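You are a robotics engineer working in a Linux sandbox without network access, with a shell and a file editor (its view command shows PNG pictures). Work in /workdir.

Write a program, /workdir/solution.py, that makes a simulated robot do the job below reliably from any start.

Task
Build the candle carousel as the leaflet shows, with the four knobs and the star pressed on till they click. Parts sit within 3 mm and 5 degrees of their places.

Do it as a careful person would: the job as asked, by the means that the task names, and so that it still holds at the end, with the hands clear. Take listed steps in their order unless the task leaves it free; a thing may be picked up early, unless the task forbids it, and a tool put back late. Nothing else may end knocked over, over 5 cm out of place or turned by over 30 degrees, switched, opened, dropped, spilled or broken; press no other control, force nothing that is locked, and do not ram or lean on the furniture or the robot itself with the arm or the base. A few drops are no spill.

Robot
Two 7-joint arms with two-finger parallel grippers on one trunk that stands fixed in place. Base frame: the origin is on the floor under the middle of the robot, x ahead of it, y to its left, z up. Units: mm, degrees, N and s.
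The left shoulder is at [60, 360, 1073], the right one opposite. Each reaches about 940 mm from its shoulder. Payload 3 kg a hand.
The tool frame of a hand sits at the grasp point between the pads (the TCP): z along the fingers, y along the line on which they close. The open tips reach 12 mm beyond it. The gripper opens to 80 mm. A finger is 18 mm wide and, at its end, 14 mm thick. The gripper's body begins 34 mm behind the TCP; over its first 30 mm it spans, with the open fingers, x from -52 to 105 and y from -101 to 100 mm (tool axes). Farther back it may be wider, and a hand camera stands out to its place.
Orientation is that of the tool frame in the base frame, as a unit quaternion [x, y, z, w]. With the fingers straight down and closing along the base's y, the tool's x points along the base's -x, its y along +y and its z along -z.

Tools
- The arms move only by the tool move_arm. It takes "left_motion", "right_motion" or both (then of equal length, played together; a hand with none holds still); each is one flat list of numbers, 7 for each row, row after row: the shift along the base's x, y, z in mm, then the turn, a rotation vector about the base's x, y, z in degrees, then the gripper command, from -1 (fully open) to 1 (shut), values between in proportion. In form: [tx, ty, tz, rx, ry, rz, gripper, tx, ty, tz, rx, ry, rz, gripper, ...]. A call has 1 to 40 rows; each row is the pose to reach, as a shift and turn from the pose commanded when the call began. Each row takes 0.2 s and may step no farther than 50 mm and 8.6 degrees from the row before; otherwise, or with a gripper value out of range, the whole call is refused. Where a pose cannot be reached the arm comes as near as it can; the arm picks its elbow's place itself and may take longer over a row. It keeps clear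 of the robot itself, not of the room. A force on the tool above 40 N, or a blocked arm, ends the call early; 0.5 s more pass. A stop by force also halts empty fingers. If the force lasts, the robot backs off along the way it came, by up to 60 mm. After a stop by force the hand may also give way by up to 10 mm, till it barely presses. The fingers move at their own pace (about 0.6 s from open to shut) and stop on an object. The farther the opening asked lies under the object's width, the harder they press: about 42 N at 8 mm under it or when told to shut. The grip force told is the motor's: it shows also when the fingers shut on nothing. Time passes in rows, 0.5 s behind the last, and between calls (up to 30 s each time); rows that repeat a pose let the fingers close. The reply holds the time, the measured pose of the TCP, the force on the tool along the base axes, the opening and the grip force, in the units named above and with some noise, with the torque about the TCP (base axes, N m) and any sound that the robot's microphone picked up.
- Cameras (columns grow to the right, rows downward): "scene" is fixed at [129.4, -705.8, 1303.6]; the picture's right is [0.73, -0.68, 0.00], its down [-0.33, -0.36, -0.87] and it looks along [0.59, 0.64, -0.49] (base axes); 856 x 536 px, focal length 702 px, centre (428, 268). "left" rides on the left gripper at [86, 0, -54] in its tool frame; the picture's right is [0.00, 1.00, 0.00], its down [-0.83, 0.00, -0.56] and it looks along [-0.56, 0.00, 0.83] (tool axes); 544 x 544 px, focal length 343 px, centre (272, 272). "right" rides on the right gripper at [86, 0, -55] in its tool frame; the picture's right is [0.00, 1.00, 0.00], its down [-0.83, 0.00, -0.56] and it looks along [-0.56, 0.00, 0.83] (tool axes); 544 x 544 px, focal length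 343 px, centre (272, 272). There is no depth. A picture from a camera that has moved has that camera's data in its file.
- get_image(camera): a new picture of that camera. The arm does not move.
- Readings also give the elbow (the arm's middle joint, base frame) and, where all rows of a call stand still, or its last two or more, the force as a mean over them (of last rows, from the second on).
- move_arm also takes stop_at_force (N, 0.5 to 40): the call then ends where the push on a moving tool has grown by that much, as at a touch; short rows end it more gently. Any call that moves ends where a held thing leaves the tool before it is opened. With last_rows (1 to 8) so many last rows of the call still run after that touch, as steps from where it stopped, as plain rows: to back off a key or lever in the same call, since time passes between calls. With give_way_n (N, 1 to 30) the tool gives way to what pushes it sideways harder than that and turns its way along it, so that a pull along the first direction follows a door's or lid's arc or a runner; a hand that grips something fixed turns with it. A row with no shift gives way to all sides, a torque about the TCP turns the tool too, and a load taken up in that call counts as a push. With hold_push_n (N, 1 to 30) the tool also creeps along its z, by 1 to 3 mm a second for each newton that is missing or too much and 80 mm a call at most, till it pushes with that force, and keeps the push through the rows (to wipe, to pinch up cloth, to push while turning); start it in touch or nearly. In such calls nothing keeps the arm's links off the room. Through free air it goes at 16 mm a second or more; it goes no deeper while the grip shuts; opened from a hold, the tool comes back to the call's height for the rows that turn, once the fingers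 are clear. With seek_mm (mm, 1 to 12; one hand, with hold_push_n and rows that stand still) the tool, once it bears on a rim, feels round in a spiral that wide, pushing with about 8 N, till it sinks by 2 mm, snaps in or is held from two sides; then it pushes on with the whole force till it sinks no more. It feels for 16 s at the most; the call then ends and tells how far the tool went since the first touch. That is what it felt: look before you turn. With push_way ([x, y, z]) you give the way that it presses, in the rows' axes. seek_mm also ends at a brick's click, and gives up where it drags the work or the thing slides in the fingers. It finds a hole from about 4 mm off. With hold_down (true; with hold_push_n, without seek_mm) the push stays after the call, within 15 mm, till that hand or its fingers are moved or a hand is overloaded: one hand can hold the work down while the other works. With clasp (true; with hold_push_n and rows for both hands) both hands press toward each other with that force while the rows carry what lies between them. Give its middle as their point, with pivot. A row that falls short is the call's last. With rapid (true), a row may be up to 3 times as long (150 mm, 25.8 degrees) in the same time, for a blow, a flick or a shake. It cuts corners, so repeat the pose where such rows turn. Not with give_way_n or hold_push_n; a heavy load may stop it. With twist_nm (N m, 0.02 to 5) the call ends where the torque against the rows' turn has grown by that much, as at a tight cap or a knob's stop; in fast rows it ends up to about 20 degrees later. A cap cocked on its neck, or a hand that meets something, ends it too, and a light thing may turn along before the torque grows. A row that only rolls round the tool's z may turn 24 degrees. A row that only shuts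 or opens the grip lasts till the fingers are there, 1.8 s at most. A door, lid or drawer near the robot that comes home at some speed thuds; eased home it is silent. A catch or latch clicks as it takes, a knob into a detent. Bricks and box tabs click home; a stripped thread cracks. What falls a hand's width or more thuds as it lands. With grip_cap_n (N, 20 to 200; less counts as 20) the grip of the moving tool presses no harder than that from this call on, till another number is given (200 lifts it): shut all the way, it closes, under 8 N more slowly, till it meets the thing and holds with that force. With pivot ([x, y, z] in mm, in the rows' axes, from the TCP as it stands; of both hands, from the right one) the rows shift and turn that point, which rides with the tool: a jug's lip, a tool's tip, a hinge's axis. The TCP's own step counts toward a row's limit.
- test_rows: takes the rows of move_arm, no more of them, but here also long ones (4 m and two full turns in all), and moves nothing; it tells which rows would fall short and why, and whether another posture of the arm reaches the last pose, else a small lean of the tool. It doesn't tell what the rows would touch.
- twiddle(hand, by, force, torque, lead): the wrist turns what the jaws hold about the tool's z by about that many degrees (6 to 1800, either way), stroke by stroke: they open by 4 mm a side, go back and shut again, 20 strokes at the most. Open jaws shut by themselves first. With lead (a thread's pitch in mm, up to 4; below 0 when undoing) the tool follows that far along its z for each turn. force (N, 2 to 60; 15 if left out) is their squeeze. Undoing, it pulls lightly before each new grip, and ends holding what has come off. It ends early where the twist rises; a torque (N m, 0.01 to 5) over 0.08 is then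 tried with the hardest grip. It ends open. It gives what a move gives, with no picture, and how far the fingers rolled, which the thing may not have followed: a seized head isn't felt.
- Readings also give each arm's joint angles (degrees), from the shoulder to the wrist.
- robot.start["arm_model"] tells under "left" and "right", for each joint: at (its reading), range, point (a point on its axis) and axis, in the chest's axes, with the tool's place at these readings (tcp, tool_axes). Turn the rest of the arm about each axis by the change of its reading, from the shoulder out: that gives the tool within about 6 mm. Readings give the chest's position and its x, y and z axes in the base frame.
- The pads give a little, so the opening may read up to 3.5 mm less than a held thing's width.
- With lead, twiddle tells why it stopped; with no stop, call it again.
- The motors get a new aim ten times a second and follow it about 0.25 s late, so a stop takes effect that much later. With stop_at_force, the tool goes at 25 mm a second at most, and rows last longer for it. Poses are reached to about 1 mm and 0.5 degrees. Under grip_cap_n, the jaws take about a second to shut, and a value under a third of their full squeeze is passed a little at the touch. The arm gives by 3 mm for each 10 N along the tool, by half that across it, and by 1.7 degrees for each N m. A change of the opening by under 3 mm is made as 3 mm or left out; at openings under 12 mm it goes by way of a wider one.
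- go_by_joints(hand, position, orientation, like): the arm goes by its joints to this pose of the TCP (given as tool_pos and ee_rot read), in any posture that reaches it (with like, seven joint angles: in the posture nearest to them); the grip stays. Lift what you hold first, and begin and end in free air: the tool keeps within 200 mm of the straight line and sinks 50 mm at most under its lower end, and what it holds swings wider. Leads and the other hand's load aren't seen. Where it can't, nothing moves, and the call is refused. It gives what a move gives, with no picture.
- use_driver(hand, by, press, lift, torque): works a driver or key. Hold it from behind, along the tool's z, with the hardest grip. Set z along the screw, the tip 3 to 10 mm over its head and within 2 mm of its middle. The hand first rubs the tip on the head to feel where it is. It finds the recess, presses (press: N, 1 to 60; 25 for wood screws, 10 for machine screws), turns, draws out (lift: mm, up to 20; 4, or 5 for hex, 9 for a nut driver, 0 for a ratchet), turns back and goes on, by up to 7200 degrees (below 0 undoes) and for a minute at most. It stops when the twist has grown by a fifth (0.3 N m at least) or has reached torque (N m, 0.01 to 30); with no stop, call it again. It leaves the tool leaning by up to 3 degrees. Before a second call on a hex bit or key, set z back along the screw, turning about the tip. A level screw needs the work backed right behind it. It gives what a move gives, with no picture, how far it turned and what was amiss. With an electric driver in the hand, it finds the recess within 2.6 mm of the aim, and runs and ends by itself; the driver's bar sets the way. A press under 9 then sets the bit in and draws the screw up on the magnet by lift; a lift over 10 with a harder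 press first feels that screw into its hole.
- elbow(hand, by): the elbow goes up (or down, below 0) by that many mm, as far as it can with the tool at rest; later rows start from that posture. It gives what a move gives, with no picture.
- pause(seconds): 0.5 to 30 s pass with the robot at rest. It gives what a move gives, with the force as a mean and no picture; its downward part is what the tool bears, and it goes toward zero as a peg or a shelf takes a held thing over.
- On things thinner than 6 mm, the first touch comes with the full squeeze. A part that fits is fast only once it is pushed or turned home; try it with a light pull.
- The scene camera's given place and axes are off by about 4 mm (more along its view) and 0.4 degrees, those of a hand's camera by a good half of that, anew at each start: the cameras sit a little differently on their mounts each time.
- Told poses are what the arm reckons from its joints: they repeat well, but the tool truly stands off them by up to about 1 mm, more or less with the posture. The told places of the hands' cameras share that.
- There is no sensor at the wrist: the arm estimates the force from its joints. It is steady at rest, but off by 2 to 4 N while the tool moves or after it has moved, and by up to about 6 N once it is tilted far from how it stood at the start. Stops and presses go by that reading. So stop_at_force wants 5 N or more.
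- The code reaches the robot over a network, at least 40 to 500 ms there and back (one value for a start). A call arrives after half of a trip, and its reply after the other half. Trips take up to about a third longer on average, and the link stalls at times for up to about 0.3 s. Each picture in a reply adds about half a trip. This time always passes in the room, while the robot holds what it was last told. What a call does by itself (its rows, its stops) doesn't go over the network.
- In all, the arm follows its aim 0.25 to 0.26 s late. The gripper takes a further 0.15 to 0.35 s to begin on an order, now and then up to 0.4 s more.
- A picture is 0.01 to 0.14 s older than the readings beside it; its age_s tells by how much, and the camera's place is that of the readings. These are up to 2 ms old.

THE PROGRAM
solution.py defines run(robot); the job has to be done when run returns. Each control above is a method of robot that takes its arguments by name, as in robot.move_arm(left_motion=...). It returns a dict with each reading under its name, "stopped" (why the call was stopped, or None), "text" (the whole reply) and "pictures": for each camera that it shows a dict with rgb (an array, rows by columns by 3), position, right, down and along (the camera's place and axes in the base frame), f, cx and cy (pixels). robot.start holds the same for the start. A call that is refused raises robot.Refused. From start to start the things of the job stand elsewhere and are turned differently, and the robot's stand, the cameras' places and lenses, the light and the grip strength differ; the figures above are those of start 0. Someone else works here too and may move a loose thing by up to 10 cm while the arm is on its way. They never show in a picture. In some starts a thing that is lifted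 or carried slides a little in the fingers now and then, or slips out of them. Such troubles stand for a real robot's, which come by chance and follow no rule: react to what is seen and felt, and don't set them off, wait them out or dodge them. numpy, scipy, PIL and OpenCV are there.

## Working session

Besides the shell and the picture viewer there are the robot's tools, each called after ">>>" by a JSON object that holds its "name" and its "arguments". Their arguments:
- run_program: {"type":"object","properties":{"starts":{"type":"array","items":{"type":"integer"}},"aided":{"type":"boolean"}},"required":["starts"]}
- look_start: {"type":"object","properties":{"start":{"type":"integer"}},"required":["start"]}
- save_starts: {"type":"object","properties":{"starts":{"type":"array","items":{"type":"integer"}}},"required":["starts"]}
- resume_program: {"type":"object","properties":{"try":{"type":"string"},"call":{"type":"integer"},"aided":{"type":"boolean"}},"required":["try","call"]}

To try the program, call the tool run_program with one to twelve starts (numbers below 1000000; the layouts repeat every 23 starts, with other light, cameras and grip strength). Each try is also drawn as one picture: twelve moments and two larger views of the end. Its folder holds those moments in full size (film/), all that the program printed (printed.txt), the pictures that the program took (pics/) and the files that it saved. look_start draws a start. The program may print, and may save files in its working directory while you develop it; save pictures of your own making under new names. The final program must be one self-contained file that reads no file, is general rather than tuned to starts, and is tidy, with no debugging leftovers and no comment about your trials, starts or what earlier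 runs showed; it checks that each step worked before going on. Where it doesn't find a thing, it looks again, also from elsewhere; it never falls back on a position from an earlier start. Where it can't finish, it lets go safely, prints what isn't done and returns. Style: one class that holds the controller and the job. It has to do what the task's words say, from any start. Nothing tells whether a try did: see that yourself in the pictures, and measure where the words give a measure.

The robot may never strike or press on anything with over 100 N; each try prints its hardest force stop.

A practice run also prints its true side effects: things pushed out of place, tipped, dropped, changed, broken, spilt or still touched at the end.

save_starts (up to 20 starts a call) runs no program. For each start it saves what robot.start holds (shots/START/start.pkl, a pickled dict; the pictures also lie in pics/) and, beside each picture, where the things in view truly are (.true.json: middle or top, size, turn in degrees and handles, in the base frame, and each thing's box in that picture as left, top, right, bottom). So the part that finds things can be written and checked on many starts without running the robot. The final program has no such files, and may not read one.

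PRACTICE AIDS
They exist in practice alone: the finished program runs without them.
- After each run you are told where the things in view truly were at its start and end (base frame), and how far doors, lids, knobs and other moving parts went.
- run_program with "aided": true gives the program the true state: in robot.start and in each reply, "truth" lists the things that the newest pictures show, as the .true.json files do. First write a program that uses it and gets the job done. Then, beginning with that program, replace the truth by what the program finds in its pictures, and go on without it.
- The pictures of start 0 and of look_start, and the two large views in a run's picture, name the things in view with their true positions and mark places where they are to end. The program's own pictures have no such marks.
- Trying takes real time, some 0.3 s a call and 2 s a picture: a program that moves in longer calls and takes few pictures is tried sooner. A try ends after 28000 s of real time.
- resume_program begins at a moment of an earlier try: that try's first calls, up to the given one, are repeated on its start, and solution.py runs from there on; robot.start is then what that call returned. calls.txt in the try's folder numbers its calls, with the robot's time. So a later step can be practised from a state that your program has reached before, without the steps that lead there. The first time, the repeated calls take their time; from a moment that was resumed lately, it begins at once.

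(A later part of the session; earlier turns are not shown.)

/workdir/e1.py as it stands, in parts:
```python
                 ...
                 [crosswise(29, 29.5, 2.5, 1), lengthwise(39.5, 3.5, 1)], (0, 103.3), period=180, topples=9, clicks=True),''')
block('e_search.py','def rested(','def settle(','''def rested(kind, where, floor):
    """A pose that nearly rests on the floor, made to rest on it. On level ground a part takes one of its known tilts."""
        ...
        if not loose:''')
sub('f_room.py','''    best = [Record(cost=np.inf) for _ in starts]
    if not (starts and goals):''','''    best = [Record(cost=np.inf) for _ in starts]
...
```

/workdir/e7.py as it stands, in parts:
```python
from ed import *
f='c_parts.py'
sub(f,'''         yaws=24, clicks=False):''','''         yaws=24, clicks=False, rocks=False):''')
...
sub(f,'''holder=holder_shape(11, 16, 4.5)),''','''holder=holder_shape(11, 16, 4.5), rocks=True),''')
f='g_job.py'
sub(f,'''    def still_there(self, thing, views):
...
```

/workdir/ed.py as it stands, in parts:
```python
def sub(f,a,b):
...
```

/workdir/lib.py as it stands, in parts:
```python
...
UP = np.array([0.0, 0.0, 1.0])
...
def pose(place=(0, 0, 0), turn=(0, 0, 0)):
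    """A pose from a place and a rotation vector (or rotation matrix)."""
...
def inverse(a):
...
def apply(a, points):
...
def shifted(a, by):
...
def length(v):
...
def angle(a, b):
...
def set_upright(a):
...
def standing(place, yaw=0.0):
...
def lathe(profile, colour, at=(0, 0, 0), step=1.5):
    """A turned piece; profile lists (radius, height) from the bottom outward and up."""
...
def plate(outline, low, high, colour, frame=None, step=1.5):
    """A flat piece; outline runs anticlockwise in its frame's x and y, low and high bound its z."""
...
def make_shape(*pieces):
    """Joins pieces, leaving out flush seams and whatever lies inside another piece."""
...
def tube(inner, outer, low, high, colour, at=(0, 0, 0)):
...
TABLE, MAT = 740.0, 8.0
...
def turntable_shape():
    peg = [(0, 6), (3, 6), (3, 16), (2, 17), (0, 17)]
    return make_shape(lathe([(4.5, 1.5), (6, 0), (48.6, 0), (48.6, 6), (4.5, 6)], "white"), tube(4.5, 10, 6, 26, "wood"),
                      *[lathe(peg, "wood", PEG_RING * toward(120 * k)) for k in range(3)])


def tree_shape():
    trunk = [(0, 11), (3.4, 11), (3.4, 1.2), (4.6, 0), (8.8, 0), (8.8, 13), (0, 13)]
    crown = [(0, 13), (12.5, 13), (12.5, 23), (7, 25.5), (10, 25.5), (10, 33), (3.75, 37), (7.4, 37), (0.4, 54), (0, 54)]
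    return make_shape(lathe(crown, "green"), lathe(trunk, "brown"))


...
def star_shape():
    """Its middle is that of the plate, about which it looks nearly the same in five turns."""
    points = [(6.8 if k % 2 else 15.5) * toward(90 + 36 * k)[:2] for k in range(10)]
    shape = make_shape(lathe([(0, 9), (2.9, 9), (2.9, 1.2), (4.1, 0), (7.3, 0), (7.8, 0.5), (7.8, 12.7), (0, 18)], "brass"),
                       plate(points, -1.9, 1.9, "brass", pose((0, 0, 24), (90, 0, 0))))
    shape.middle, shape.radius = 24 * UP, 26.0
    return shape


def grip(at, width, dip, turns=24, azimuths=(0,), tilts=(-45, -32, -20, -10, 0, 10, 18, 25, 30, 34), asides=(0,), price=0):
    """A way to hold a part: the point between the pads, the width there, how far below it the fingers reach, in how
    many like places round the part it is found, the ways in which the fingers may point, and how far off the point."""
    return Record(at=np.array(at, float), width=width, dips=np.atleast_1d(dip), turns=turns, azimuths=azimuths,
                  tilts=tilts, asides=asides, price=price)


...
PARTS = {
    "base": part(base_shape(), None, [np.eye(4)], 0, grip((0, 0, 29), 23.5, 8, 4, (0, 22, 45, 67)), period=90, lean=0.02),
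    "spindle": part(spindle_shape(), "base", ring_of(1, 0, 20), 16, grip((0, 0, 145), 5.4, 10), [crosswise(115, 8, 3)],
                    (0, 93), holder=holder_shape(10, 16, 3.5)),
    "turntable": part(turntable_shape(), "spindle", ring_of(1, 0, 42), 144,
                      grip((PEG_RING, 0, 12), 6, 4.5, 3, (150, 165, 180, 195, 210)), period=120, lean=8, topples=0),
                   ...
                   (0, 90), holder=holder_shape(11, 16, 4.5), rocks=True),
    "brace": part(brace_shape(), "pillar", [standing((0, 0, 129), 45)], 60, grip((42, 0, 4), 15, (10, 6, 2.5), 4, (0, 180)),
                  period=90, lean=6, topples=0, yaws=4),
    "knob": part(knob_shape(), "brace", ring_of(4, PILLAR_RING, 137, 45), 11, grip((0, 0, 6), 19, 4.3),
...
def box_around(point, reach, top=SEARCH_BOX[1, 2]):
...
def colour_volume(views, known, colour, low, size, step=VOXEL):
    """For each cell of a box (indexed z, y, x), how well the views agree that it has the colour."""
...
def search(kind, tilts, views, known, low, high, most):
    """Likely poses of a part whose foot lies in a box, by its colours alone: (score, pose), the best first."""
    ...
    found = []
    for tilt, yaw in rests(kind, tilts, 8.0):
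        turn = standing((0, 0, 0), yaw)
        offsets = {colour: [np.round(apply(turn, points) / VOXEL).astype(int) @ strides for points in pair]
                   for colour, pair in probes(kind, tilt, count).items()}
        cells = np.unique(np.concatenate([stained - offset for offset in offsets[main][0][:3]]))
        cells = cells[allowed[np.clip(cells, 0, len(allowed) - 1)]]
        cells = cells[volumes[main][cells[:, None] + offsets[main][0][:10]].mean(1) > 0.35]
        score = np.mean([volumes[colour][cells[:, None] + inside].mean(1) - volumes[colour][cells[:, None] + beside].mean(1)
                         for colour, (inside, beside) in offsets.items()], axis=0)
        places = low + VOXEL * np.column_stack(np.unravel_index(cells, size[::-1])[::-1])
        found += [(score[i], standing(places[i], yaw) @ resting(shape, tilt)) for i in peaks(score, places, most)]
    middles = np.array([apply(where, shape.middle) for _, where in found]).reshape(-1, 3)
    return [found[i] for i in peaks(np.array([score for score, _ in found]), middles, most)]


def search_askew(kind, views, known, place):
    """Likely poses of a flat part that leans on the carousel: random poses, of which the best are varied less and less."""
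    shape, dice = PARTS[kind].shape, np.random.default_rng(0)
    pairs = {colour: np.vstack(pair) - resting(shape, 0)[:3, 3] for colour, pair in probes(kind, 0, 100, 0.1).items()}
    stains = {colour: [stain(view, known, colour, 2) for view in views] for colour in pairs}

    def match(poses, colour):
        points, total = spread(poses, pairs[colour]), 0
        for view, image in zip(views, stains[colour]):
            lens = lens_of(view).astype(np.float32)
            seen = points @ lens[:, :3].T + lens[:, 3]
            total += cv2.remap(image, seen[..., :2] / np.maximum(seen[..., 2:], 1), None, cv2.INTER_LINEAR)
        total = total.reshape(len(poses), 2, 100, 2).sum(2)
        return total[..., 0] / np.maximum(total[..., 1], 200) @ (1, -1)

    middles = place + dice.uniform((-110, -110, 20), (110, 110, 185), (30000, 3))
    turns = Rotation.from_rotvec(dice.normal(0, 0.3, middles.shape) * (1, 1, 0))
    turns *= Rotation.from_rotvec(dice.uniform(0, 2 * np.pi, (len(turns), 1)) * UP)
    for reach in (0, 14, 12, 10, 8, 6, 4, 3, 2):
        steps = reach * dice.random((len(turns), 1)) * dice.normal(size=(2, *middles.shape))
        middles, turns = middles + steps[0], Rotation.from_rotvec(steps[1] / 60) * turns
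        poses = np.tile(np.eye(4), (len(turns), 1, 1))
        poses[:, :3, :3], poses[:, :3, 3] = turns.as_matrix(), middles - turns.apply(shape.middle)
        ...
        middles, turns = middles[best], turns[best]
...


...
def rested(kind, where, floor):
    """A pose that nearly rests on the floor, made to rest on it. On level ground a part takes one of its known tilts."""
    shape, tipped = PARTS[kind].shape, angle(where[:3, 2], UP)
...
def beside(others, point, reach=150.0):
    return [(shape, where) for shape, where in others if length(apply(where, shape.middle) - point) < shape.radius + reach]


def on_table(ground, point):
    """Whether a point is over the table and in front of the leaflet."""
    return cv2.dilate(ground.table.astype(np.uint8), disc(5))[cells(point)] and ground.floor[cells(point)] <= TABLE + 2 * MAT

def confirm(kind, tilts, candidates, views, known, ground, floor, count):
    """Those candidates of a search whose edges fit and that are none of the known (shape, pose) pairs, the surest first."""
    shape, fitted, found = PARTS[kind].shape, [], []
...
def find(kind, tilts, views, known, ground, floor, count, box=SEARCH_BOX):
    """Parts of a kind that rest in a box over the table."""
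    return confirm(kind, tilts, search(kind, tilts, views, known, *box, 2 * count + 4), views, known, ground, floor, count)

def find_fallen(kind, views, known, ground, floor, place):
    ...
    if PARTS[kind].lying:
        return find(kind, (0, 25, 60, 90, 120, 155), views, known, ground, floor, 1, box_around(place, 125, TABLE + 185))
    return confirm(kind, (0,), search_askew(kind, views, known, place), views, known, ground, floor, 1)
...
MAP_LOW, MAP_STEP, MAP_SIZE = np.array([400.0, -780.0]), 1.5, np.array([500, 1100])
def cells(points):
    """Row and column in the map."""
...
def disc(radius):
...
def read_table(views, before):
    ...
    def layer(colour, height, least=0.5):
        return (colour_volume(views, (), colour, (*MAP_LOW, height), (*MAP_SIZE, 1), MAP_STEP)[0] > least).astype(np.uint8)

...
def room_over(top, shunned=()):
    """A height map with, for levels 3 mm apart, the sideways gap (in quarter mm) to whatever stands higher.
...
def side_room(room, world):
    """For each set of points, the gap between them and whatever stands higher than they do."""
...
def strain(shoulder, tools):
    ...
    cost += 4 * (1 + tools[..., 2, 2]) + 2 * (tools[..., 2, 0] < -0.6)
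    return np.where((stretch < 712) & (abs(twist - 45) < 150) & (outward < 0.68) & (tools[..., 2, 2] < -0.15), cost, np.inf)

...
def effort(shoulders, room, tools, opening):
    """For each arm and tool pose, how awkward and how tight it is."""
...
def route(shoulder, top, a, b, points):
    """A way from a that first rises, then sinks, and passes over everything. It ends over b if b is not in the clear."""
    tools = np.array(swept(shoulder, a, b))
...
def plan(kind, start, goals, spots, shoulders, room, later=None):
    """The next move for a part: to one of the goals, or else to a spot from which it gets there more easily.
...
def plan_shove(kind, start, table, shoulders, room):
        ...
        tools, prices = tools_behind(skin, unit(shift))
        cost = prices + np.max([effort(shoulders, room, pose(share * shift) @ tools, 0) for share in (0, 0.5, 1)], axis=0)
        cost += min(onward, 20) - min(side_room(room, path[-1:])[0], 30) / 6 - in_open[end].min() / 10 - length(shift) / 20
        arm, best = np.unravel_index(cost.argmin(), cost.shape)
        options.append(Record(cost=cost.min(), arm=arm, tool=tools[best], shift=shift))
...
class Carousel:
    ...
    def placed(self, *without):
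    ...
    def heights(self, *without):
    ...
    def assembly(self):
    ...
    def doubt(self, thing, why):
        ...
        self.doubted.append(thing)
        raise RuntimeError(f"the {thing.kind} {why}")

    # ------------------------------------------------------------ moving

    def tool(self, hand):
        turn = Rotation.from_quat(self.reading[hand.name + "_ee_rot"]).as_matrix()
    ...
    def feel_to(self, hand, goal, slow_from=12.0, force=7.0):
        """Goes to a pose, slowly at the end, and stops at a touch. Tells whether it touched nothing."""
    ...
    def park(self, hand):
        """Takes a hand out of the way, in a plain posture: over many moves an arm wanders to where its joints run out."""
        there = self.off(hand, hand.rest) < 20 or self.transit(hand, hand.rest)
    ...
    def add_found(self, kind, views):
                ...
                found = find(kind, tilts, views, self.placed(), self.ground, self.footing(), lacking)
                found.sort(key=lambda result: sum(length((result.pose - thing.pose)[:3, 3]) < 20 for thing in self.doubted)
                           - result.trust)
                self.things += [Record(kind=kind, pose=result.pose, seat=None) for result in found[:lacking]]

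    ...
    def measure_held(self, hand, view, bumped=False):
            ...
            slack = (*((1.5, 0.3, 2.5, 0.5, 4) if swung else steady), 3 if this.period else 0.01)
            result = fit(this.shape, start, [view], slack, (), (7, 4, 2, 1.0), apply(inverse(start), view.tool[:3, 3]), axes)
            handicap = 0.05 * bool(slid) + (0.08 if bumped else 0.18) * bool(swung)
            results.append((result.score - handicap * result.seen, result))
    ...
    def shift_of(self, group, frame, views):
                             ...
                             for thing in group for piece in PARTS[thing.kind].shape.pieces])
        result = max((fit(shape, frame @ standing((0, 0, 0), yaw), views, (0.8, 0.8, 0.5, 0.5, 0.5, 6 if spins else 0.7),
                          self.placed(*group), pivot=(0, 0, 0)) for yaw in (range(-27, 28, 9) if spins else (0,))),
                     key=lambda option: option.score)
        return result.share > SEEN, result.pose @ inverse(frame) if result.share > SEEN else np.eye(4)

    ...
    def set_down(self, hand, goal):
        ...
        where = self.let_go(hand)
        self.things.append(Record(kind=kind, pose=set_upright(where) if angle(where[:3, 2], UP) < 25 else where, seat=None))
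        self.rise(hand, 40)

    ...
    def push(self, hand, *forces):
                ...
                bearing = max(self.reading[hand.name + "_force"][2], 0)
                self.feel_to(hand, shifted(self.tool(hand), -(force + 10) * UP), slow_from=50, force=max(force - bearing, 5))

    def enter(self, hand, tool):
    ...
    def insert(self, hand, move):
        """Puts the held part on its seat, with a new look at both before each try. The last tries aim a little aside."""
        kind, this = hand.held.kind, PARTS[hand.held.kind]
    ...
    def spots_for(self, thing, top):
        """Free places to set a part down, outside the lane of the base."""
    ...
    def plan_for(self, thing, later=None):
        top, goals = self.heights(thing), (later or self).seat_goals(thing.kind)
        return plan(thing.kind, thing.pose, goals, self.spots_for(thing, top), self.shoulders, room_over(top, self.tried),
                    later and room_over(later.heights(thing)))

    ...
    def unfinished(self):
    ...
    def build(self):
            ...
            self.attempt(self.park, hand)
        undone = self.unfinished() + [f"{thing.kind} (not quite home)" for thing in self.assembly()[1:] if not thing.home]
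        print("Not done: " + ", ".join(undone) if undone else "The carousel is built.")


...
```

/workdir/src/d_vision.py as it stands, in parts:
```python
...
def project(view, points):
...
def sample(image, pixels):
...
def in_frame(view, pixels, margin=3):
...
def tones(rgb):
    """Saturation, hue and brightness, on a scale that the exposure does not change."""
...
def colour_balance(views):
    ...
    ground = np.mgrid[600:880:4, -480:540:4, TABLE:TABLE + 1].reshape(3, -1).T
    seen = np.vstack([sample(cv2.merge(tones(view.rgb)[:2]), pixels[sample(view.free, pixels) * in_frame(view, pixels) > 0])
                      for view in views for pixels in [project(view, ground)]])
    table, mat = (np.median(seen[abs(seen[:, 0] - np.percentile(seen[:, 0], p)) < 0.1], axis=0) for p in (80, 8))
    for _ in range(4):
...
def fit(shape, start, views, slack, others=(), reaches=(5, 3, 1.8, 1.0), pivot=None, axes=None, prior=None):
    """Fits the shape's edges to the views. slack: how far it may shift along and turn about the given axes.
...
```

```bash
cd /workdir && python - <<'E'
from ed import sub
c='c_parts.py'
sub(c,'''    return make_shape(lathe([(4.5, 1.5), (6, 0), (48.6, 0), (48.6, 6), (4.5, 6)], "white"), tube(4.5, 10, 6, 26, "wood"),
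''','''    board = [(4.5, 1.5), (6, 0), (48.6, 0), (48.6, 6), (4.5, 6)]
    return make_shape(lathe(board, "white"), tube(4.5, 10, 6, 26, "wood"),
''')
sub(c,'''(3.75, 37), (7.4, 37), (0.4, 54), (0, 54)]''','''(3.75, 37), (7.4, 37),
             (0.4, 54), (0, 54)]''')
sub(c,'''    shape = make_shape(lathe([(0, 9), (2.9, 9), (2.9, 1.2), (4.1, 0), (7.3, 0), (7.8, 0.5), (7.8, 12.7), (0, 18)], "brass"),
                       plate(points, -1.9, 1.9, "brass", pose((0, 0, 24), (90, 0, 0))))''','''    cap = [(0, 9), (2.9, 9), (2.9, 1.2), (4.1, 0), (7.3, 0), (7.8, 0.5), (7.8, 12.7), (0, 18)]
    shape = make_shape(lathe(cap, "brass"), plate(points, -1.9, 1.9, "brass", pose((0, 0, 24), (90, 0, 0))))''')
sub(c,'''tilts=(-45, -32, -20, -10, 0, 10, 18, 25, 30, 34), asides=(0,), price=0):''','''tilts=(-45, -32, -20, -10, 0, 10, 18, 25, 30, 34),
         asides=(0,), price=0):''')
sub(c,'''grip((0, 0, 29), 23.5, 8, 4, (0, 22, 45, 67)), period=90, lean=0.02),''','''grip((0, 0, 29), 23.5, 8, 4, (0, 22, 45, 67)),
                 period=90, lean=0.02),''')
sub(c,'''[standing((0, 0, 129), 45)], 60, grip((42, 0, 4), 15, (10, 6, 2.5), 4, (0, 180)),
                  period=90''','''[standing((0, 0, 129), 45)], 60,
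                  grip((42, 0, 4), 15, (10, 6, 2.5), 4, (0, 180)), period=90''')
d='d_vision.py'
sub(d,'''    seen = np.vstack([sample(cv2.merge(tones(view.rgb)[:2]), pixels[sample(view.free, pixels) * in_frame(view, pixels) > 0])
                      for view in views for pixels in [project(view, ground)]])
''','''    seen = np.zeros((0, 2), np.float32)
    for view in views:
        pixels = project(view, ground)
        pixels = pixels[sample(view.free, pixels) * in_frame(view, pixels) > 0]
        seen = np.vstack([seen, sample(cv2.merge(tones(view.rgb)[:2]), pixels)])
''')
e='e_search.py'
sub(e,'''        score = np.mean([volumes[colour][cells[:, None] + inside].mean(1) - volumes[colour][cells[:, None] + beside].mean(1)
''','''        score = np.mean([volumes[colour][cells[:, None] + inside].mean(1)
                         - volumes[colour][cells[:, None] + beside].mean(1)
''')
sub(e,'''"""Likely poses of a flat part that leans on the carousel: random poses, of which the best are varied less and less."""''','''"""Likely poses of a flat part that leans on the carousel: random ones, the best of them varied less and less."""''')
sub(e,'''"""A pose that nearly rests on the floor, made to rest on it. On level ground a part takes one of its known tilts."""''','''"""A pose that nearly rests on the floor, made to rest on it. On level ground a part takes one of its tilts."""''')
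sub(e,'''    return [(shape, where) for shape, where in others if length(apply(where, shape.middle) - point) < shape.radius + reach]''','''    return [(shape, where) for shape, where in others
            if length(apply(where, shape.middle) - point) < shape.radius + reach]''')
sub(e,'''    return cv2.dilate(ground.table.astype(np.uint8), disc(5))[cells(point)] and ground.floor[cells(point)] <= TABLE + 2 * MAT''','''    cell = cells(point)
    return cv2.dilate(ground.table.astype(np.uint8), disc(5))[cell] and ground.floor[cell] <= TABLE + 2 * MAT''')
sub(e,'''"""Those candidates of a search whose edges fit and that are none of the known (shape, pose) pairs, the surest first."""''','''"""Those candidates whose edges fit and that are none of the known (shape, pose) pairs, the surest first."""''')
sub(e,'''    return confirm(kind, tilts, search(kind, tilts, views, known, *box, 2 * count + 4), views, known, ground, floor, count)''','''    candidates = search(kind, tilts, views, known, *box, 2 * count + 4)
    return confirm(kind, tilts, candidates, views, known, ground, floor, count)''')
sub(e,'''        return find(kind, (0, 25, 60, 90, 120, 155), views, known, ground, floor, 1, box_around(place, 125, TABLE + 185))''','''        box = box_around(place, 125, TABLE + 185)
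        return find(kind, (0, 25, 60, 90, 120, 155), views, known, ground, floor, 1, box)''')
f='f_room.py'
sub(f,'''        return (colour_volume(views, (), colour, (*MAP_LOW, height), (*MAP_SIZE, 1), MAP_STEP)[0] > least).astype(np.uint8)''','''        volume = colour_volume(views, (), colour, (*MAP_LOW, height), (*MAP_SIZE, 1), MAP_STEP)
        return (volume[0] > least).astype(np.uint8)''')
sub(f,'''    return np.where((stretch < 712) & (abs(twist - 45) < 150) & (outward < 0.68) & (tools[..., 2, 2] < -0.15), cost, np.inf)''','''    in_reach = (stretch < 712) & (abs(twist - 45) < 150) & (outward < 0.68) & (tools[..., 2, 2] < -0.15)
    return np.where(in_reach, cost, np.inf)''')
sub(f,'''"""A way from a that first rises, then sinks, and passes over everything. It ends over b if b is not in the clear."""''','''"""A way from a that first rises, then sinks, and passes over everything. It ends over b if b is not clear."""''')
sub(f,'''        cost = prices + np.max([effort(shoulders, room, pose(share * shift) @ tools, 0) for share in (0, 0.5, 1)], axis=0)
        cost += min(onward, 20) - min(side_room(room, path[-1:])[0], 30) / 6 - in_open[end].min() / 10 - length(shift) / 20
''','''        gain = min(side_room(room, path[-1:])[0], 30) / 6 + in_open[end].min() / 10 + length(shift) / 20
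        cost = np.max([effort(shoulders, room, pose(share * shift) @ tools, 0) for share in (0, 0.5, 1)], axis=0)
        cost += prices + min(onward, 20) - gain
''')
g='g_job.py'
sub(g,'''"""Takes a hand out of the way, in a plain posture: over many moves an arm wanders to where its joints run out."""''','''"""Takes a hand out of the way, in a plain posture: over many moves an arm drifts to its joints' limits."""''')
sub(g,'''                found.sort(key=lambda result: sum(length((result.pose - thing.pose)[:3, 3]) < 20 for thing in self.doubted)
                           - result.trust)
''','''                found.sort(key=lambda result: self.doubts_at(result.pose) - result.trust)
''')
sub(g,'''        raise RuntimeError(f"the {thing.kind} {why}")
''','''        raise RuntimeError(f"the {thing.kind} {why}")

    def doubts_at(self, where):
        return sum(length((where - thing.pose)[:3, 3]) < 20 for thing in self.doubted)
''')
sub(g,'''            result = fit(this.shape, start, [view], slack, (), (7, 4, 2, 1.0), apply(inverse(start), view.tool[:3, 3]), axes)
''','''            pads = apply(inverse(start), view.tool[:3, 3])
            result = fit(this.shape, start, [view], slack, (), (7, 4, 2, 1.0), pads, axes)
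''')
sub(g,'''        result = max((fit(shape, frame @ standing((0, 0, 0), yaw), views, (0.8, 0.8, 0.5, 0.5, 0.5, 6 if spins else 0.7),
                          self.placed(*group), pivot=(0, 0, 0)) for yaw in (range(-27, 28, 9) if spins else (0,))),
                     key=lambda option: option.score)
''','''        slack, yaws = (0.8, 0.8, 0.5, 0.5, 0.5, 6 if spins else 0.7), range(-27, 28, 9) if spins else (0,)
        result = max((fit(shape, frame @ standing((0, 0, 0), yaw), views, slack, self.placed(*group), pivot=(0, 0, 0))
                      for yaw in yaws), key=lambda option: option.score)
''')
sub(g,'''        self.things.append(Record(kind=kind, pose=set_upright(where) if angle(where[:3, 2], UP) < 25 else where, seat=None))
''','''        where = set_upright(where) if angle(where[:3, 2], UP) < 25 else where
        self.things.append(Record(kind=kind, pose=where, seat=None))
''')
sub(g,'''                self.feel_to(hand, shifted(self.tool(hand), -(force + 10) * UP), slow_from=50, force=max(force - bearing, 5))
''','''                below = shifted(self.tool(hand), -(force + 10) * UP)
                self.feel_to(hand, below, slow_from=50, force=max(force - bearing, 5))
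''')
sub(g,'''"""Puts the held part on its seat, with a new look at both before each try. The last tries aim a little aside."""''','''"""Puts the held part on its seat, with a new look at both before each try. The last tries aim a bit aside."""''')
sub(g,'''        return plan(thing.kind, thing.pose, goals, self.spots_for(thing, top), self.shoulders, room_over(top, self.tried),
                    later and room_over(later.heights(thing)))''','''        return plan(thing.kind, thing.pose, goals, self.spots_for(thing, top), self.shoulders,
                    room_over(top, self.tried), later and room_over(later.heights(thing)))''')
sub(g,'''        undone = self.unfinished() + [f"{thing.kind} (not quite home)" for thing in self.assembly()[1:] if not thing.home]
''','''        undone = self.unfinished()
        undone += [f"{thing.kind} (not quite home)" for thing in self.assembly()[1:] if not thing.home]
''')
E
python build.py; cp lib.py solution.py; python chk.py; awk 'length>120{print FILENAME":"$0}' src/*.py; python -c "
import solution as s, lib_before_wrap as o, numpy as np
for k in s.PARTS: print(k, np.array_equal(s.PARTS[k].shape.skin,o.PARTS[k].shape.skin), np.array_equal(s.PARTS[k].shape.point,o.PARTS[k].shape.point), end='; ')
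"; diff <(python -c "import ast;print(ast.unparse(ast.parse(open('lib_before_wrap.py').read())))") <(python -c "import ast;print(ast.unparse(ast.parse(open('solution.py').read())))") | cut -c1-220
```

```text
unused run
unused __init__
never called run
base True True; spindle True True; turntable True True; tree True True; candle True True; pillar True True; brace True True; knob True True; fan True True; star True True; 205c205,206
<     return make_shape(lathe([(4.5, 1.5), (6, 0), (48.6, 0), (48.6, 6), (4.5, 6)], 'white'), tube(4.5, 10, 6, 26, 'wood'), *[lathe(peg, 'wood', PEG_RING * toward(120 * k)) for k in range(3)])
---
>     board = [(4.5, 1.5), (6, 0), (48.6, 0), (48.6, 6), (4.5, 6)]
>     return make_shape(lathe(board, 'white'), tube(4.5, 10, 6, 26, 'wood'), *[lathe(peg, 'wood', PEG_RING * toward(120 * k)) for k in range(3)])
233c234,235
<     shape = make_shape(lathe([(0, 9), (2.9, 9), (2.9, 1.2), (4.1, 0), (7.3, 0), (7.8, 0.5), (7.8, 12.7), (0, 18)], 'brass'), plate(points, -1.9, 1.9, 'brass', pose((0, 0, 24), (90, 0, 0))))
---
>     cap = [(0, 9), (2.9, 9), (2.9, 1.2), (4.1, 0), (7.3, 0), (7.8, 0.5), (7.8, 12.7), (0, 18)]
>     shape = make_shape(lathe(cap, 'brass'), plate(points, -1.9, 1.9, 'brass', pose((0, 0, 24), (90, 0, 0))))
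308c310,314
<     seen = np.vstack([sample(cv2.merge(tones(view.rgb)[:2]), pixels[sample(view.free, pixels) * in_frame(view, pixels) > 0]) for view in views for pixels in [project(view, ground)]])
---
>     seen = np.zeros((0, 2), np.float32)
>     for view in views:
>         pixels = project(view, ground)
>         pixels = pixels[sample(view.free, pixels) * in_frame(view, pixels) > 0]
>         seen = np.vstack([seen, sample(cv2.merge(tones(view.rgb)[:2]), pixels)])
516c522
<     """Likely poses of a flat part that leans on the carousel: random poses, of which the best are varied less and less."""
---
>     """Likely poses of a flat part that leans on the carousel: random ones, the best of them varied less and less."""
570c576
<     """A pose that nearly rests on the floor, made to rest on it. On level ground a part takes one of its known tilts."""
---
>     """A pose that nearly rests on the floor, made to rest on it. On level ground a part takes one of its tilts."""
622c628,629
<     return cv2.dilate(ground.table.astype(np.uint8), disc(5))[cells(point)] and ground.floor[cells(point)] <= TABLE + 2 * MAT
---
>     cell = cells(point)
>     return cv2.dilate(ground.table.astype(np.uint8), disc(5))[cell] and ground.floor[cell] <= TABLE + 2 * MAT
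625c632
<     """Those candidates of a search whose edges fit and that are none of the known (shape, pose) pairs, the surest first."""
---
>     """Those candidates whose edges fit and that are none of the known (shape, pose) pairs, the surest first."""
647c654,655
<     return confirm(kind, tilts, search(kind, tilts, views, known, *box, 2 * count + 4), views, known, ground, floor, count)
---
>     candidates = search(kind, tilts, views, known, *box, 2 * count + 4)
>     return confirm(kind, tilts, candidates, views, known, ground, floor, count)
652c660,661
<         return find(kind, (0, 25, 60, 90, 120, 155), views, known, ground, floor, 1, box_around(place, 125, TABLE + 185))
---
>         box = box_around(place, 125, TABLE + 185)
>         return find(kind, (0, 25, 60, 90, 120, 155), views, known, ground, floor, 1, box)
679c688,689
<         return (colour_volume(views, (), colour, (*MAP_LOW, height), (*MAP_SIZE, 1), MAP_STEP)[0] > least).astype(np.uint8)
---
>         volume = colour_volume(views, (), colour, (*MAP_LOW, height), (*MAP_SIZE, 1), MAP_STEP)
>         return (volume[0] > least).astype(np.uint8)
784c794,795
<     return np.where((stretch < 712) & (abs(twist - 45) < 150) & (outward < 0.68) & (tools[..., 2, 2] < -0.15), cost, np.inf)
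---
>     in_reach = (stretch < 712) & (abs(twist - 45) < 150) & (outward < 0.68) & (tools[..., 2, 2] < -0.15)
>     return np.where(in_reach, cost, np.inf)
828c839
<     """A way from a that first rises, then sinks, and passes over everything. It ends over b if b is not in the clear."""
---
>     """A way from a that first rises, then sinks, and passes over everything. It ends over b if b is not clear."""
960,961c971,973
<         cost = prices + np.max([effort(shoulders, room, pose(share * shift) @ tools, 0) for share in (0, 0.5, 1)], axis=0)
<         cost += min(onward, 20) - min(side_room(room, path[-1:])[0], 30) / 6 - in_open[end].min() / 10 - length(shift) / 20
---
>         gain = min(side_room(room, path[-1:])[0], 30) / 6 + in_open[end].min() / 10 + length(shift) / 20
>         cost = np.max([effort(shoulders, room, pose(share * shift) @ tools, 0) for share in (0, 0.5, 1)], axis=0)
>         cost += prices + min(onward, 20) - gain
1046a1059,1061
>     def doubts_at(self, where):
>         return sum((length((where - thing.pose)[:3, 3]) < 20 for thing in self.doubted))
> 
1115c1130
<         """Takes a hand out of the way, in a plain posture: over many moves an arm wanders to where its joints run out."""
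---
>         """Takes a hand out of the way, in a plain posture: over many moves an arm drifts to its joints' limits."""
1215c1230
<                 found.sort(key=lambda result: sum((length((result.pose - thing.pose)[:3, 3]) < 20 for thing in self.doubted)) - result.trust)
---
>                 found.sort(key=lambda result: self.doubts_at(result.pose) - result.trust)
1268c1283,1284
<             result = fit(this.shape, start, [view], slack, (), (7, 4, 2, 1.0), apply(inverse(start), view.tool[:3, 3]), axes)
---
>             pads = apply(inverse(start), view.tool[:3, 3])
>             result = fit(this.shape, start, [view], slack, (), (7, 4, 2, 1.0), pads, axes)
1305c1321,1322
<         result = max((fit(shape, frame @ standing((0, 0, 0), yaw), views, (0.8, 0.8, 0.5, 0.5, 0.5, 6 if spins else 0.7), self.placed(*group), pivot=(0, 0, 0)) for yaw in (range(-27, 28, 9) if spins else (0,))), key=la
---
>         slack, yaws = ((0.8, 0.8, 0.5, 0.5, 0.5, 6 if spins else 0.7), range(-27, 28, 9) if spins else (0,))
>         result = max((fit(shape, frame @ standing((0, 0, 0), yaw), views, slack, self.placed(*group), pivot=(0, 0, 0)) for yaw in yaws), key=lambda option: option.score)
1383c1400,1401
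<         self.things.append(Record(kind=kind, pose=set_upright(where) if angle(where[:3, 2], UP) < 25 else where, seat=None))
---
>         where = set_upright(where) if angle(where[:3, 2], UP) < 25 else where
>         self.things.append(Record(kind=kind, pose=where, seat=None))
1400c1418,1419
<                 self.feel_to(hand, shifted(self.tool(hand), -(force + 10) * UP), slow_from=50, force=max(force - bearing, 5))
---
>                 below = shifted(self.tool(hand), -(force + 10) * UP)
>                 self.feel_to(hand, below, slow_from=50, force=max(force - bearing, 5))
1421c1440
<         """Puts the held part on its seat, with a new look at both before each try. The last tries aim a little aside."""
---
>         """Puts the held part on its seat, with a new look at both before each try. The last tries aim a bit aside."""
1659c1678,1679
<         undone = self.unfinished() + [f'{thing.kind} (not quite home)' for thing in self.assembly()[1:] if not thing.home]
---
>         undone = self.unfinished()
>         undone += [f'{thing.kind} (not quite home)' for thing in self.assembly()[1:] if not thing.home]
```

>>> {"name": "run_program", "arguments": {"starts": [99,101,105,108,113,120,126]}}

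```text
start 99: the program ran to its end; ended at 1304 s after 466 calls; force stops 0; side effects: none; picture: runs/056_start99/film.png
truly, at the start (base frame, mm): carousel base middle [741.0, 52.0, 758.0], turned -94.0 degrees; steel spindle middle [861.0, 217.0, 833.0], turned -97.0 degrees; white turntable middle [651.0, 448.0, 764.0], turned 100.0 degrees; fir tree middle [705.0, 205.0, 775.0], turned 176.0 degrees; fir tree middle [778.0, 246.0, 775.0], turned 78.0 degrees; fir tree middle [802.0, 194.0, 775.0], turned -117.0 degrees; turned pillar middle [885.0, -110.0, 814.0], turned -90.0 degrees; turned pillar middle [885.0, -165.0, 814.0], turned -90.0 degrees; turned pillar middle [825.0, -110.0, 814.0], turned -90.0 degrees; turned pillar middle [825.0, -165.0, 814.0], turned -90.0 degrees; red cross brace middle [921.0, -327.0, 756.0], turned 75.0 degrees; little red candle middle [730.0, -120.0, 778.0], turned -90.0 degrees; little red candle middle [730.0, -186.0, 778.0], turned -90.0 degrees; little red candle middle [730.0, -252.0, 778.0], turned -90.0 degrees; little red candle middle [730.0, -318.0, 778.0], turned -90.0 degrees; fan wheel middle [851.0, 449.0, 759.0], turned -6.0 degrees
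truly, at the end (base frame, mm): carousel base middle [684.0, 52.0, 758.0], turned -94.0 degrees; steel spindle middle [684.0, 53.0, 843.0], turned -118.0 degrees; white turntable middle [683.0, 53.0, 795.0], turned -45.0 degrees; fir tree middle [659.0, 30.0, 815.0], turned -95.0 degrees; fir tree middle [674.0, 84.0, 815.0], turned 30.0 degrees; fir tree middle [715.0, 44.0, 815.0], turned 135.0 degrees; turned pillar middle [631.0, 6.0, 824.0], turned -81.0 degrees; turned pillar middle [637.0, 105.0, 824.0], turned -92.0 degrees; turned pillar middle [736.0, 99.0, 824.0], turned -124.0 degrees; turned pillar middle [730.0, 0.0, 824.0], turned -56.0 degrees; red cross brace middle [684.0, 52.0, 877.0], turned 132.0 degrees; little red candle middle [678.0, -28.0, 791.0], turned -63.0 degrees; little red candle middle [689.0, 133.0, 791.0], turned -46.0 degrees; little red candle middle [603.0, 58.0, 791.0], turned -48.0 degrees; little red candle middle [765.0, 47.0, 791.0], turned -96.0 degrees; fan wheel middle [683.0, 53.0, 905.0], turned -79.0 degrees
The carousel is built.

start 101: the program ran to its end; ended at 1212 s after 475 calls; force stops 0; side effects: none; picture: runs/056_start101/film.png
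truly, at the start (base frame, mm): carousel base middle [735.0, -40.0, 758.0], turned -90.0 degrees; steel spindle middle [830.0, 122.0, 833.0], turned -88.0 degrees; white turntable middle [592.0, 325.0, 765.0], turned -161.0 degrees; fir tree middle [663.0, 225.0, 775.0], turned 98.0 degrees; fir tree middle [711.0, 128.0, 775.0], turned 175.0 degrees; fir tree middle [710.0, 323.0, 775.0], turned 85.0 degrees; turned pillar middle [841.0, -199.0, 814.0], turned -89.0 degrees; turned pillar middle [842.0, -254.0, 814.0], turned -89.0 degrees; turned pillar middle [781.0, -200.0, 814.0], turned -89.0 degrees; turned pillar middle [782.0, -255.0, 814.0], turned -89.0 degrees; red cross brace middle [890.0, -408.0, 756.0], turned 61.0 degrees; little red candle middle [686.0, -211.0, 778.0], turned -89.0 degrees; little red candle middle [687.0, -277.0, 778.0], turned -89.0 degrees; little red candle middle [688.0, -343.0, 778.0], turned -89.0 degrees; little red candle middle [689.0, -409.0, 778.0], turned -89.0 degrees; fan wheel middle [853.0, 310.0, 759.0], turned 35.0 degrees
truly, at the end (base frame, mm): carousel base middle [640.0, -40.0, 758.0], turned -91.0 degrees; white turntable middle [640.0, -40.0, 795.0], turned -157.0 degrees; fir tree middle [620.0, -66.0, 815.0], turned 95.0 degrees; fir tree middle [673.0, -44.0, 815.0], turned -9.0 degrees; fir tree middle [628.0, -10.0, 815.0], turned 18.0 degrees; turned pillar middle [590.0, -88.0, 824.0], turned -74.0 degrees; turned pillar middle [591.0, 11.0, 824.0], turned -106.0 degrees; turned pillar middle [689.0, -90.0, 824.0], turned -104.0 degrees; turned pillar middle [691.0, 9.0, 824.0], turned 0.0 degrees; red cross brace middle [640.0, -39.0, 877.0], turned 134.0 degrees; little red candle middle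 [559.0, -38.0, 791.0], turned -72.0 degrees; little red candle middle [642.0, 42.0, 791.0], turned -45.0 degrees; little red candle middle [721.0, -41.0, 791.0], turned -60.0 degrees; little red candle middle [639.0, -120.0, 791.0], turned -44.0 degrees; fan wheel middle [640.0, -39.0, 905.0], turned -43.0 degrees; pillar knob middle [591.0, 11.0, 888.0], turned -173.0 degrees
The carousel is built.

start 105: the program ran to its end; ended at 1244 s after 506 calls; force stops 0; side effects: none; picture: runs/056_start105/film.png
truly, at the start (base frame, mm): carousel base middle [760.0, 6.0, 758.0], turned -90.0 degrees; steel spindle middle [804.0, 187.0, 833.0], turned -101.0 degrees; white turntable middle [642.0, 442.0, 768.0], turned 109.0 degrees; fir tree middle [643.0, 257.0, 775.0], turned 79.0 degrees; fir tree middle [591.0, 288.0, 775.0], turned 180.0 degrees; fir tree middle [744.0, 228.0, 775.0], turned 54.0 degrees; turned pillar middle [845.0, -145.0, 814.0], turned -90.0 degrees; turned pillar middle [844.0, -200.0, 814.0], turned -90.0 degrees; turned pillar middle [785.0, -145.0, 814.0], turned -90.0 degrees; turned pillar middle [784.0, -200.0, 814.0], turned -90.0 degrees; red cross brace middle [872.0, -316.0, 758.0], turned -87.0 degrees; little red candle middle [690.0, -155.0, 778.0], turned -90.0 degrees; little red candle middle [689.0, -221.0, 778.0], turned -90.0 degrees; little red candle middle [689.0, -287.0, 778.0], turned -90.0 degrees; little red candle middle [689.0, -353.0, 778.0], turned -90.0 degrees; fan wheel middle [859.0, 345.0, 759.0], turned 155.0 degrees
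truly, at the end (base frame, mm): carousel base middle [640.0, 6.0, 758.0], turned -91.0 degrees; steel spindle middle [640.0, 7.0, 843.0], turned -118.0 degrees; white turntable middle [641.0, 6.0, 795.0], turned 4.0 degrees; fir tree middle [668.0, 24.0, 815.0], turned -22.0 degrees; fir tree middle [643.0, -27.0, 815.0], turned -147.0 degrees; fir tree middle [611.0, 21.0, 815.0], turned 44.0 degrees; turned pillar middle [590.0, -43.0, 824.0], turned -73.0 degrees; turned pillar middle [591.0, 56.0, 824.0], turned -90.0 degrees; turned pillar middle [690.0, 55.0, 824.0], turned -14.0 degrees; turned pillar middle [689.0, -44.0, 824.0], turned -15.0 degrees; red cross brace middle [640.0, 6.0, 877.0], turned -45.0 degrees; little red candle middle [641.0, 87.0, 791.0], turned -60.0 degrees; little red candle middle [559.0, 7.0, 791.0], turned -72.0 degrees; little red candle middle [639.0, -75.0, 791.0], turned -46.0 degrees; little red candle middle [721.0, 5.0, 791.0], turned -61.0 degrees; fan wheel middle [640.0, 6.0, 905.0], turned 73.0 degrees
Hitch: the star slipped out of the hand
The carousel is built.

start 108: the program ran to its end; ended at 1099 s after 464 calls; force stops 0; side effects: none; picture: runs/056_start108/film.png
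truly, at the start (base frame, mm): carousel base middle [767.0, 31.0, 758.0], turned -90.0 degrees; steel spindle middle [835.0, 208.0, 833.0], turned -90.0 degrees; white turntable middle [647.0, 398.0, 769.0], turned -90.0 degrees; fir tree middle [772.0, 175.0, 775.0], turned 146.0 degrees; fir tree middle [597.0, 183.0, 775.0], turned 136.0 degrees; fir tree middle [656.0, 211.0, 775.0], turned 44.0 degrees; turned pillar middle [847.0, -171.0, 814.0], turned -92.0 degrees; turned pillar middle [845.0, -226.0, 814.0], turned -92.0 degrees; turned pillar middle [787.0, -169.0, 814.0], turned -92.0 degrees; turned pillar middle [785.0, -224.0, 814.0], turned -92.0 degrees; red cross brace middle [795.0, -341.0, 764.0], turned -47.0 degrees; little red candle middle [692.0, -175.0, 778.0], turned -92.0 degrees; little red candle middle [689.0, -241.0, 778.0], turned -92.0 degrees; little red candle middle [687.0, -307.0, 778.0], turned -92.0 degrees; little red candle middle [684.0, -373.0, 778.0], turned -92.0 degrees; fan wheel middle [849.0, 363.0, 759.0], turned -9.0 degrees
truly, at the end (base frame, mm): carousel base middle [642.0, 29.0, 758.0], turned -84.0 degrees; steel spindle middle [642.0, 29.0, 843.0], turned -117.0 degrees; white turntable middle [642.0, 29.0, 795.0], turned -144.0 degrees; fir tree middle [623.0, 55.0, 815.0], turned 110.0 degrees; fir tree middle [629.0, -1.0, 815.0], turned 158.0 degrees; fir tree middle [675.0, 32.0, 815.0], turned -88.0 degrees; turned pillar middle [597.0, -26.0, 824.0], turned -69.0 degrees; turned pillar middle [588.0, 73.0, 824.0], turned -72.0 degrees; turned pillar middle [696.0, -15.0, 824.0], turned -99.0 degrees; turned pillar middle [686.0, 83.0, 824.0], turned -26.0 degrees; red cross brace middle [642.0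, 29.0, 877.0], turned -39.0 degrees; little red candle middle [650.0, -52.0, 791.0], turned -40.0 degrees; little red candle middle [561.0, 21.0, 791.0], turned -70.0 degrees; little red candle middle [723.0, 37.0, 791.0], turned -58.0 degrees; little red candle middle [634.0, 110.0, 791.0], turned -42.0 degrees; fan wheel middle [642.0, 29.0, 905.0], turned -84.0 degrees
The carousel is built.

start 113: the program ran to its end; ended at 1264 s after 489 calls; force stops 0; side effects: none; picture: runs/056_start113/film.png
truly, at the start (base frame, mm): carousel base middle [766.0, 9.0, 758.0], turned -78.0 degrees; steel spindle middle [829.0, 189.0, 833.0], turned -88.0 degrees; white turntable middle [614.0, 389.0, 769.0], turned -53.0 degrees; fir tree middle [626.0, 283.0, 775.0], turned -88.0 degrees; fir tree middle [688.0, 201.0, 775.0], turned 48.0 degrees; fir tree middle [777.0, 171.0, 775.0], turned 55.0 degrees; turned pillar middle [835.0, -160.0, 814.0], turned -90.0 degrees; turned pillar middle [835.0, -215.0, 814.0], turned -90.0 degrees; turned pillar middle [775.0, -160.0, 814.0], turned -90.0 degrees; turned pillar middle [775.0, -215.0, 814.0], turned -90.0 degrees; red cross brace middle [835.0, -374.0, 759.0], turned -16.0 degrees; little red candle middle [680.0, -170.0, 778.0], turned -90.0 degrees; little red candle middle [680.0, -236.0, 778.0], turned -90.0 degrees; little red candle middle [680.0, -302.0, 778.0], turned -90.0 degrees; little red candle middle [680.0, -368.0, 778.0], turned -90.0 degrees; fan wheel middle [822.0, 389.0, 759.0], turned 44.0 degrees
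truly, at the end (base frame, mm): carousel base middle [642.0, 8.0, 758.0], turned -74.0 degrees; steel spindle middle [642.0, 9.0, 843.0], turned -153.0 degrees; white turntable middle [643.0, 8.0, 795.0], turned -152.0 degrees; fir tree middle [626.0, -19.0, 815.0], turned -29.0 degrees; fir tree middle [676.0, 7.0, 815.0], turned -46.0 degrees; fir tree middle [627.0, 37.0, 815.0], turned 10.0 degrees; turned pillar middle [608.0, -53.0, 824.0], turned -58.0 degrees; turned pillar middle [580.0, 42.0, 824.0], turned -88.0 degrees; turned pillar middle [703.0, -25.0, 824.0], turned -88.0 degrees; turned pillar middle [675.0, 70.0, 824.0], turned -87.0 degrees; red cross brace middle [641.0, 9.0, 877.0], turned -29.0 degrees; little red candle middle [665.0, -69.0, 791.0], turned -40.0 degrees; little red candle middle [564.0, -14.0, 791.0], turned -54.0 degrees; little red candle middle [720.0, 32.0, 791.0], turned -44.0 degrees; little red candle middle [619.0, 86.0, 791.0], turned -28.0 degrees; fan wheel middle [643.0, 9.0, 905.0], turned -38.0 degrees
The carousel is built.

start 120: the program ran to its end; ended at 1396 s after 535 calls; force stops 0; side effects: none; picture: runs/056_start120/film.png
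truly, at the start (base frame, mm): carousel base middle [712.0, 64.0, 758.0], turned -89.0 degrees; steel spindle middle [821.0, 233.0, 833.0], turned -93.0 degrees; white turntable middle [652.0, 489.0, 763.0], turned 19.0 degrees; fir tree middle [766.0, 258.0, 775.0], turned 72.0 degrees; fir tree middle [650.0, 365.0, 775.0], turned 55.0 degrees; fir tree middle [587.0, 304.0, 775.0], turned -107.0 degrees; turned pillar middle [847.0, -100.0, 814.0], turned -87.0 degrees; turned pillar middle [849.0, -155.0, 814.0], turned -87.0 degrees; turned pillar middle [787.0, -103.0, 814.0], turned -87.0 degrees; turned pillar middle [789.0, -158.0, 814.0], turned -87.0 degrees; red cross brace middle [867.0, -297.0, 759.0], turned 43.0 degrees; little red candle middle [692.0, -118.0, 778.0], turned -87.0 degrees; little red candle middle [695.0, -184.0, 778.0], turned -87.0 degrees; little red candle middle [699.0, -250.0, 778.0], turned -87.0 degrees; little red candle middle [702.0, -316.0, 778.0], turned -87.0 degrees; fan wheel middle [854.0, 403.0, 759.0], turned 90.0 degrees
truly, at the end (base frame, mm): carousel base middle [641.0, 73.0, 758.0], turned -89.0 degrees; steel spindle middle [641.0, 73.0, 843.0], turned -150.0 degrees; white turntable middle [642.0, 74.0, 795.0], turned -67.0 degrees; fir tree middle [611.0, 61.0, 815.0], turned 81.0 degrees; fir tree middle [645.0, 106.0, 815.0], turned -46.0 degrees; fir tree middle [668.0, 54.0, 815.0], turned -38.0 degrees; turned pillar middle [592.0, 23.0, 824.0], turned -72.0 degrees; turned pillar middle [591.0, 122.0, 824.0], turned -103.0 degrees; turned pillar middle [690.0, 123.0, 824.0], turned -116.0 degrees; turned pillar middle [691.0, 24.0, 824.0], turned -10.0 degrees; red cross brace middle [641.0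, 73.0, 877.0], turned 45.0 degrees; little red candle middle [722.0, 74.0, 791.0], turned -71.0 degrees; little red candle middle [642.0, -8.0, 791.0], turned -56.0 degrees; little red candle middle [560.0, 72.0, 791.0], turned -39.0 degrees; little red candle middle [641.0, 154.0, 791.0], turned -26.0 degrees; fan wheel middle [641.0, 73.0, 905.0], turned 18.0 degrees
Hitch: the base is not where it was
The carousel is built.

start 126: the program ran to its end; ended at 1279 s after 496 calls; force stops 0; side effects: none; picture: runs/056_start126/film.png
truly, at the start (base frame, mm): carousel base middle [748.0, -5.0, 758.0], turned -87.0 degrees; steel spindle middle [826.0, 192.0, 833.0], turned -89.0 degrees; white turntable middle [606.0, 377.0, 769.0], turned -25.0 degrees; fir tree middle [600.0, 267.0, 775.0], turned 150.0 degrees; fir tree middle [653.0, 275.0, 775.0], turned 166.0 degrees; fir tree middle [767.0, 118.0, 755.0], turned 1.0 degrees; turned pillar middle [869.0, -174.0, 814.0], turned -92.0 degrees; turned pillar middle [867.0, -229.0, 814.0], turned -92.0 degrees; turned pillar middle [809.0, -172.0, 814.0], turned -92.0 degrees; turned pillar middle [807.0, -227.0, 814.0], turned -92.0 degrees; red cross brace middle [870.0, -372.0, 759.0], turned 88.0 degrees; little red candle middle [714.0, -179.0, 778.0], turned -92.0 degrees; little red candle middle [712.0, -245.0, 778.0], turned -92.0 degrees; little red candle middle [709.0, -311.0, 778.0], turned -92.0 degrees; little red candle middle [707.0, -377.0, 778.0], turned -92.0 degrees; fan wheel middle [798.0, 439.0, 759.0], turned 144.0 degrees
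truly, at the end (base frame, mm): carousel base middle [640.0, -6.0, 758.0], turned -86.0 degrees; steel spindle middle [640.0, -6.0, 843.0], turned -143.0 degrees; white turntable middle [640.0, -6.0, 795.0], turned -19.0 degrees; fir tree middle [630.0, -37.0, 815.0], turned -175.0 degrees; fir tree middle [673.0, 1.0, 815.0], turned 68.0 degrees; fir tree middle [618.0, 20.0, 815.0], turned 2.0 degrees; turned pillar middle [594.0, -59.0, 824.0], turned -73.0 degrees; turned pillar middle [587.0, 40.0, 824.0], turned -77.0 degrees; turned pillar middle [693.0, -53.0, 824.0], turned -28.0 degrees; turned pillar middle [687.0, 46.0, 824.0], turned -14.0 degrees; red cross brace middle [640.0, -6.0, 877.0], turned 139.0 degrees; little red candle middle [646.0, -87.0, 791.0], turned -58.0 degrees; little red candle middle [559.0, -12.0, 791.0], turned -73.0 degrees; little red candle middle [721.0, -1.0, 791.0], turned -58.0 degrees; little red candle middle [635.0, 75.0, 791.0], turned -44.0 degrees; fan wheel middle [640.0, -6.0, 905.0], turned 73.0 degrees
The carousel is built.
```

```bash
cd /workdir && cmp lib.py solution.py && echo same; ls runs/056_start99 runs/056_start99/film; head -5 runs/056_start99/calls.txt | cut -c1-300; for s in 99 101 105 108 113 120 126; do echo $s $(grep -ci "snap\|click" runs/056_start$s/calls.txt) $(ls runs/056_start$s/pics | wc -l); done; df -h /workdir | tail -1
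```

```text
same
runs/056_start99:
calls.txt
film
film.png
pics
printed.txt
solution.py

runs/056_start99/film:
00_0s.png
01_47s.png
02_101s.png
03_159s.png
04_228s.png
05_317s.png
06_402s.png
07_556s.png
08_767s.png
09_1002s.png
10_1113s.png
11_1304s.png
1 4.0 s move_arm
2 7.5 s move_arm
3 7.9 s get_image
4 11.1 s move_arm
5 11.5 s get_image
99 0 280
101 0 282
105 0 314
108 0 280
113 0 292
120 0 322
126 0 292
/dev/vda        252G  5.4G   76G   7% /
```

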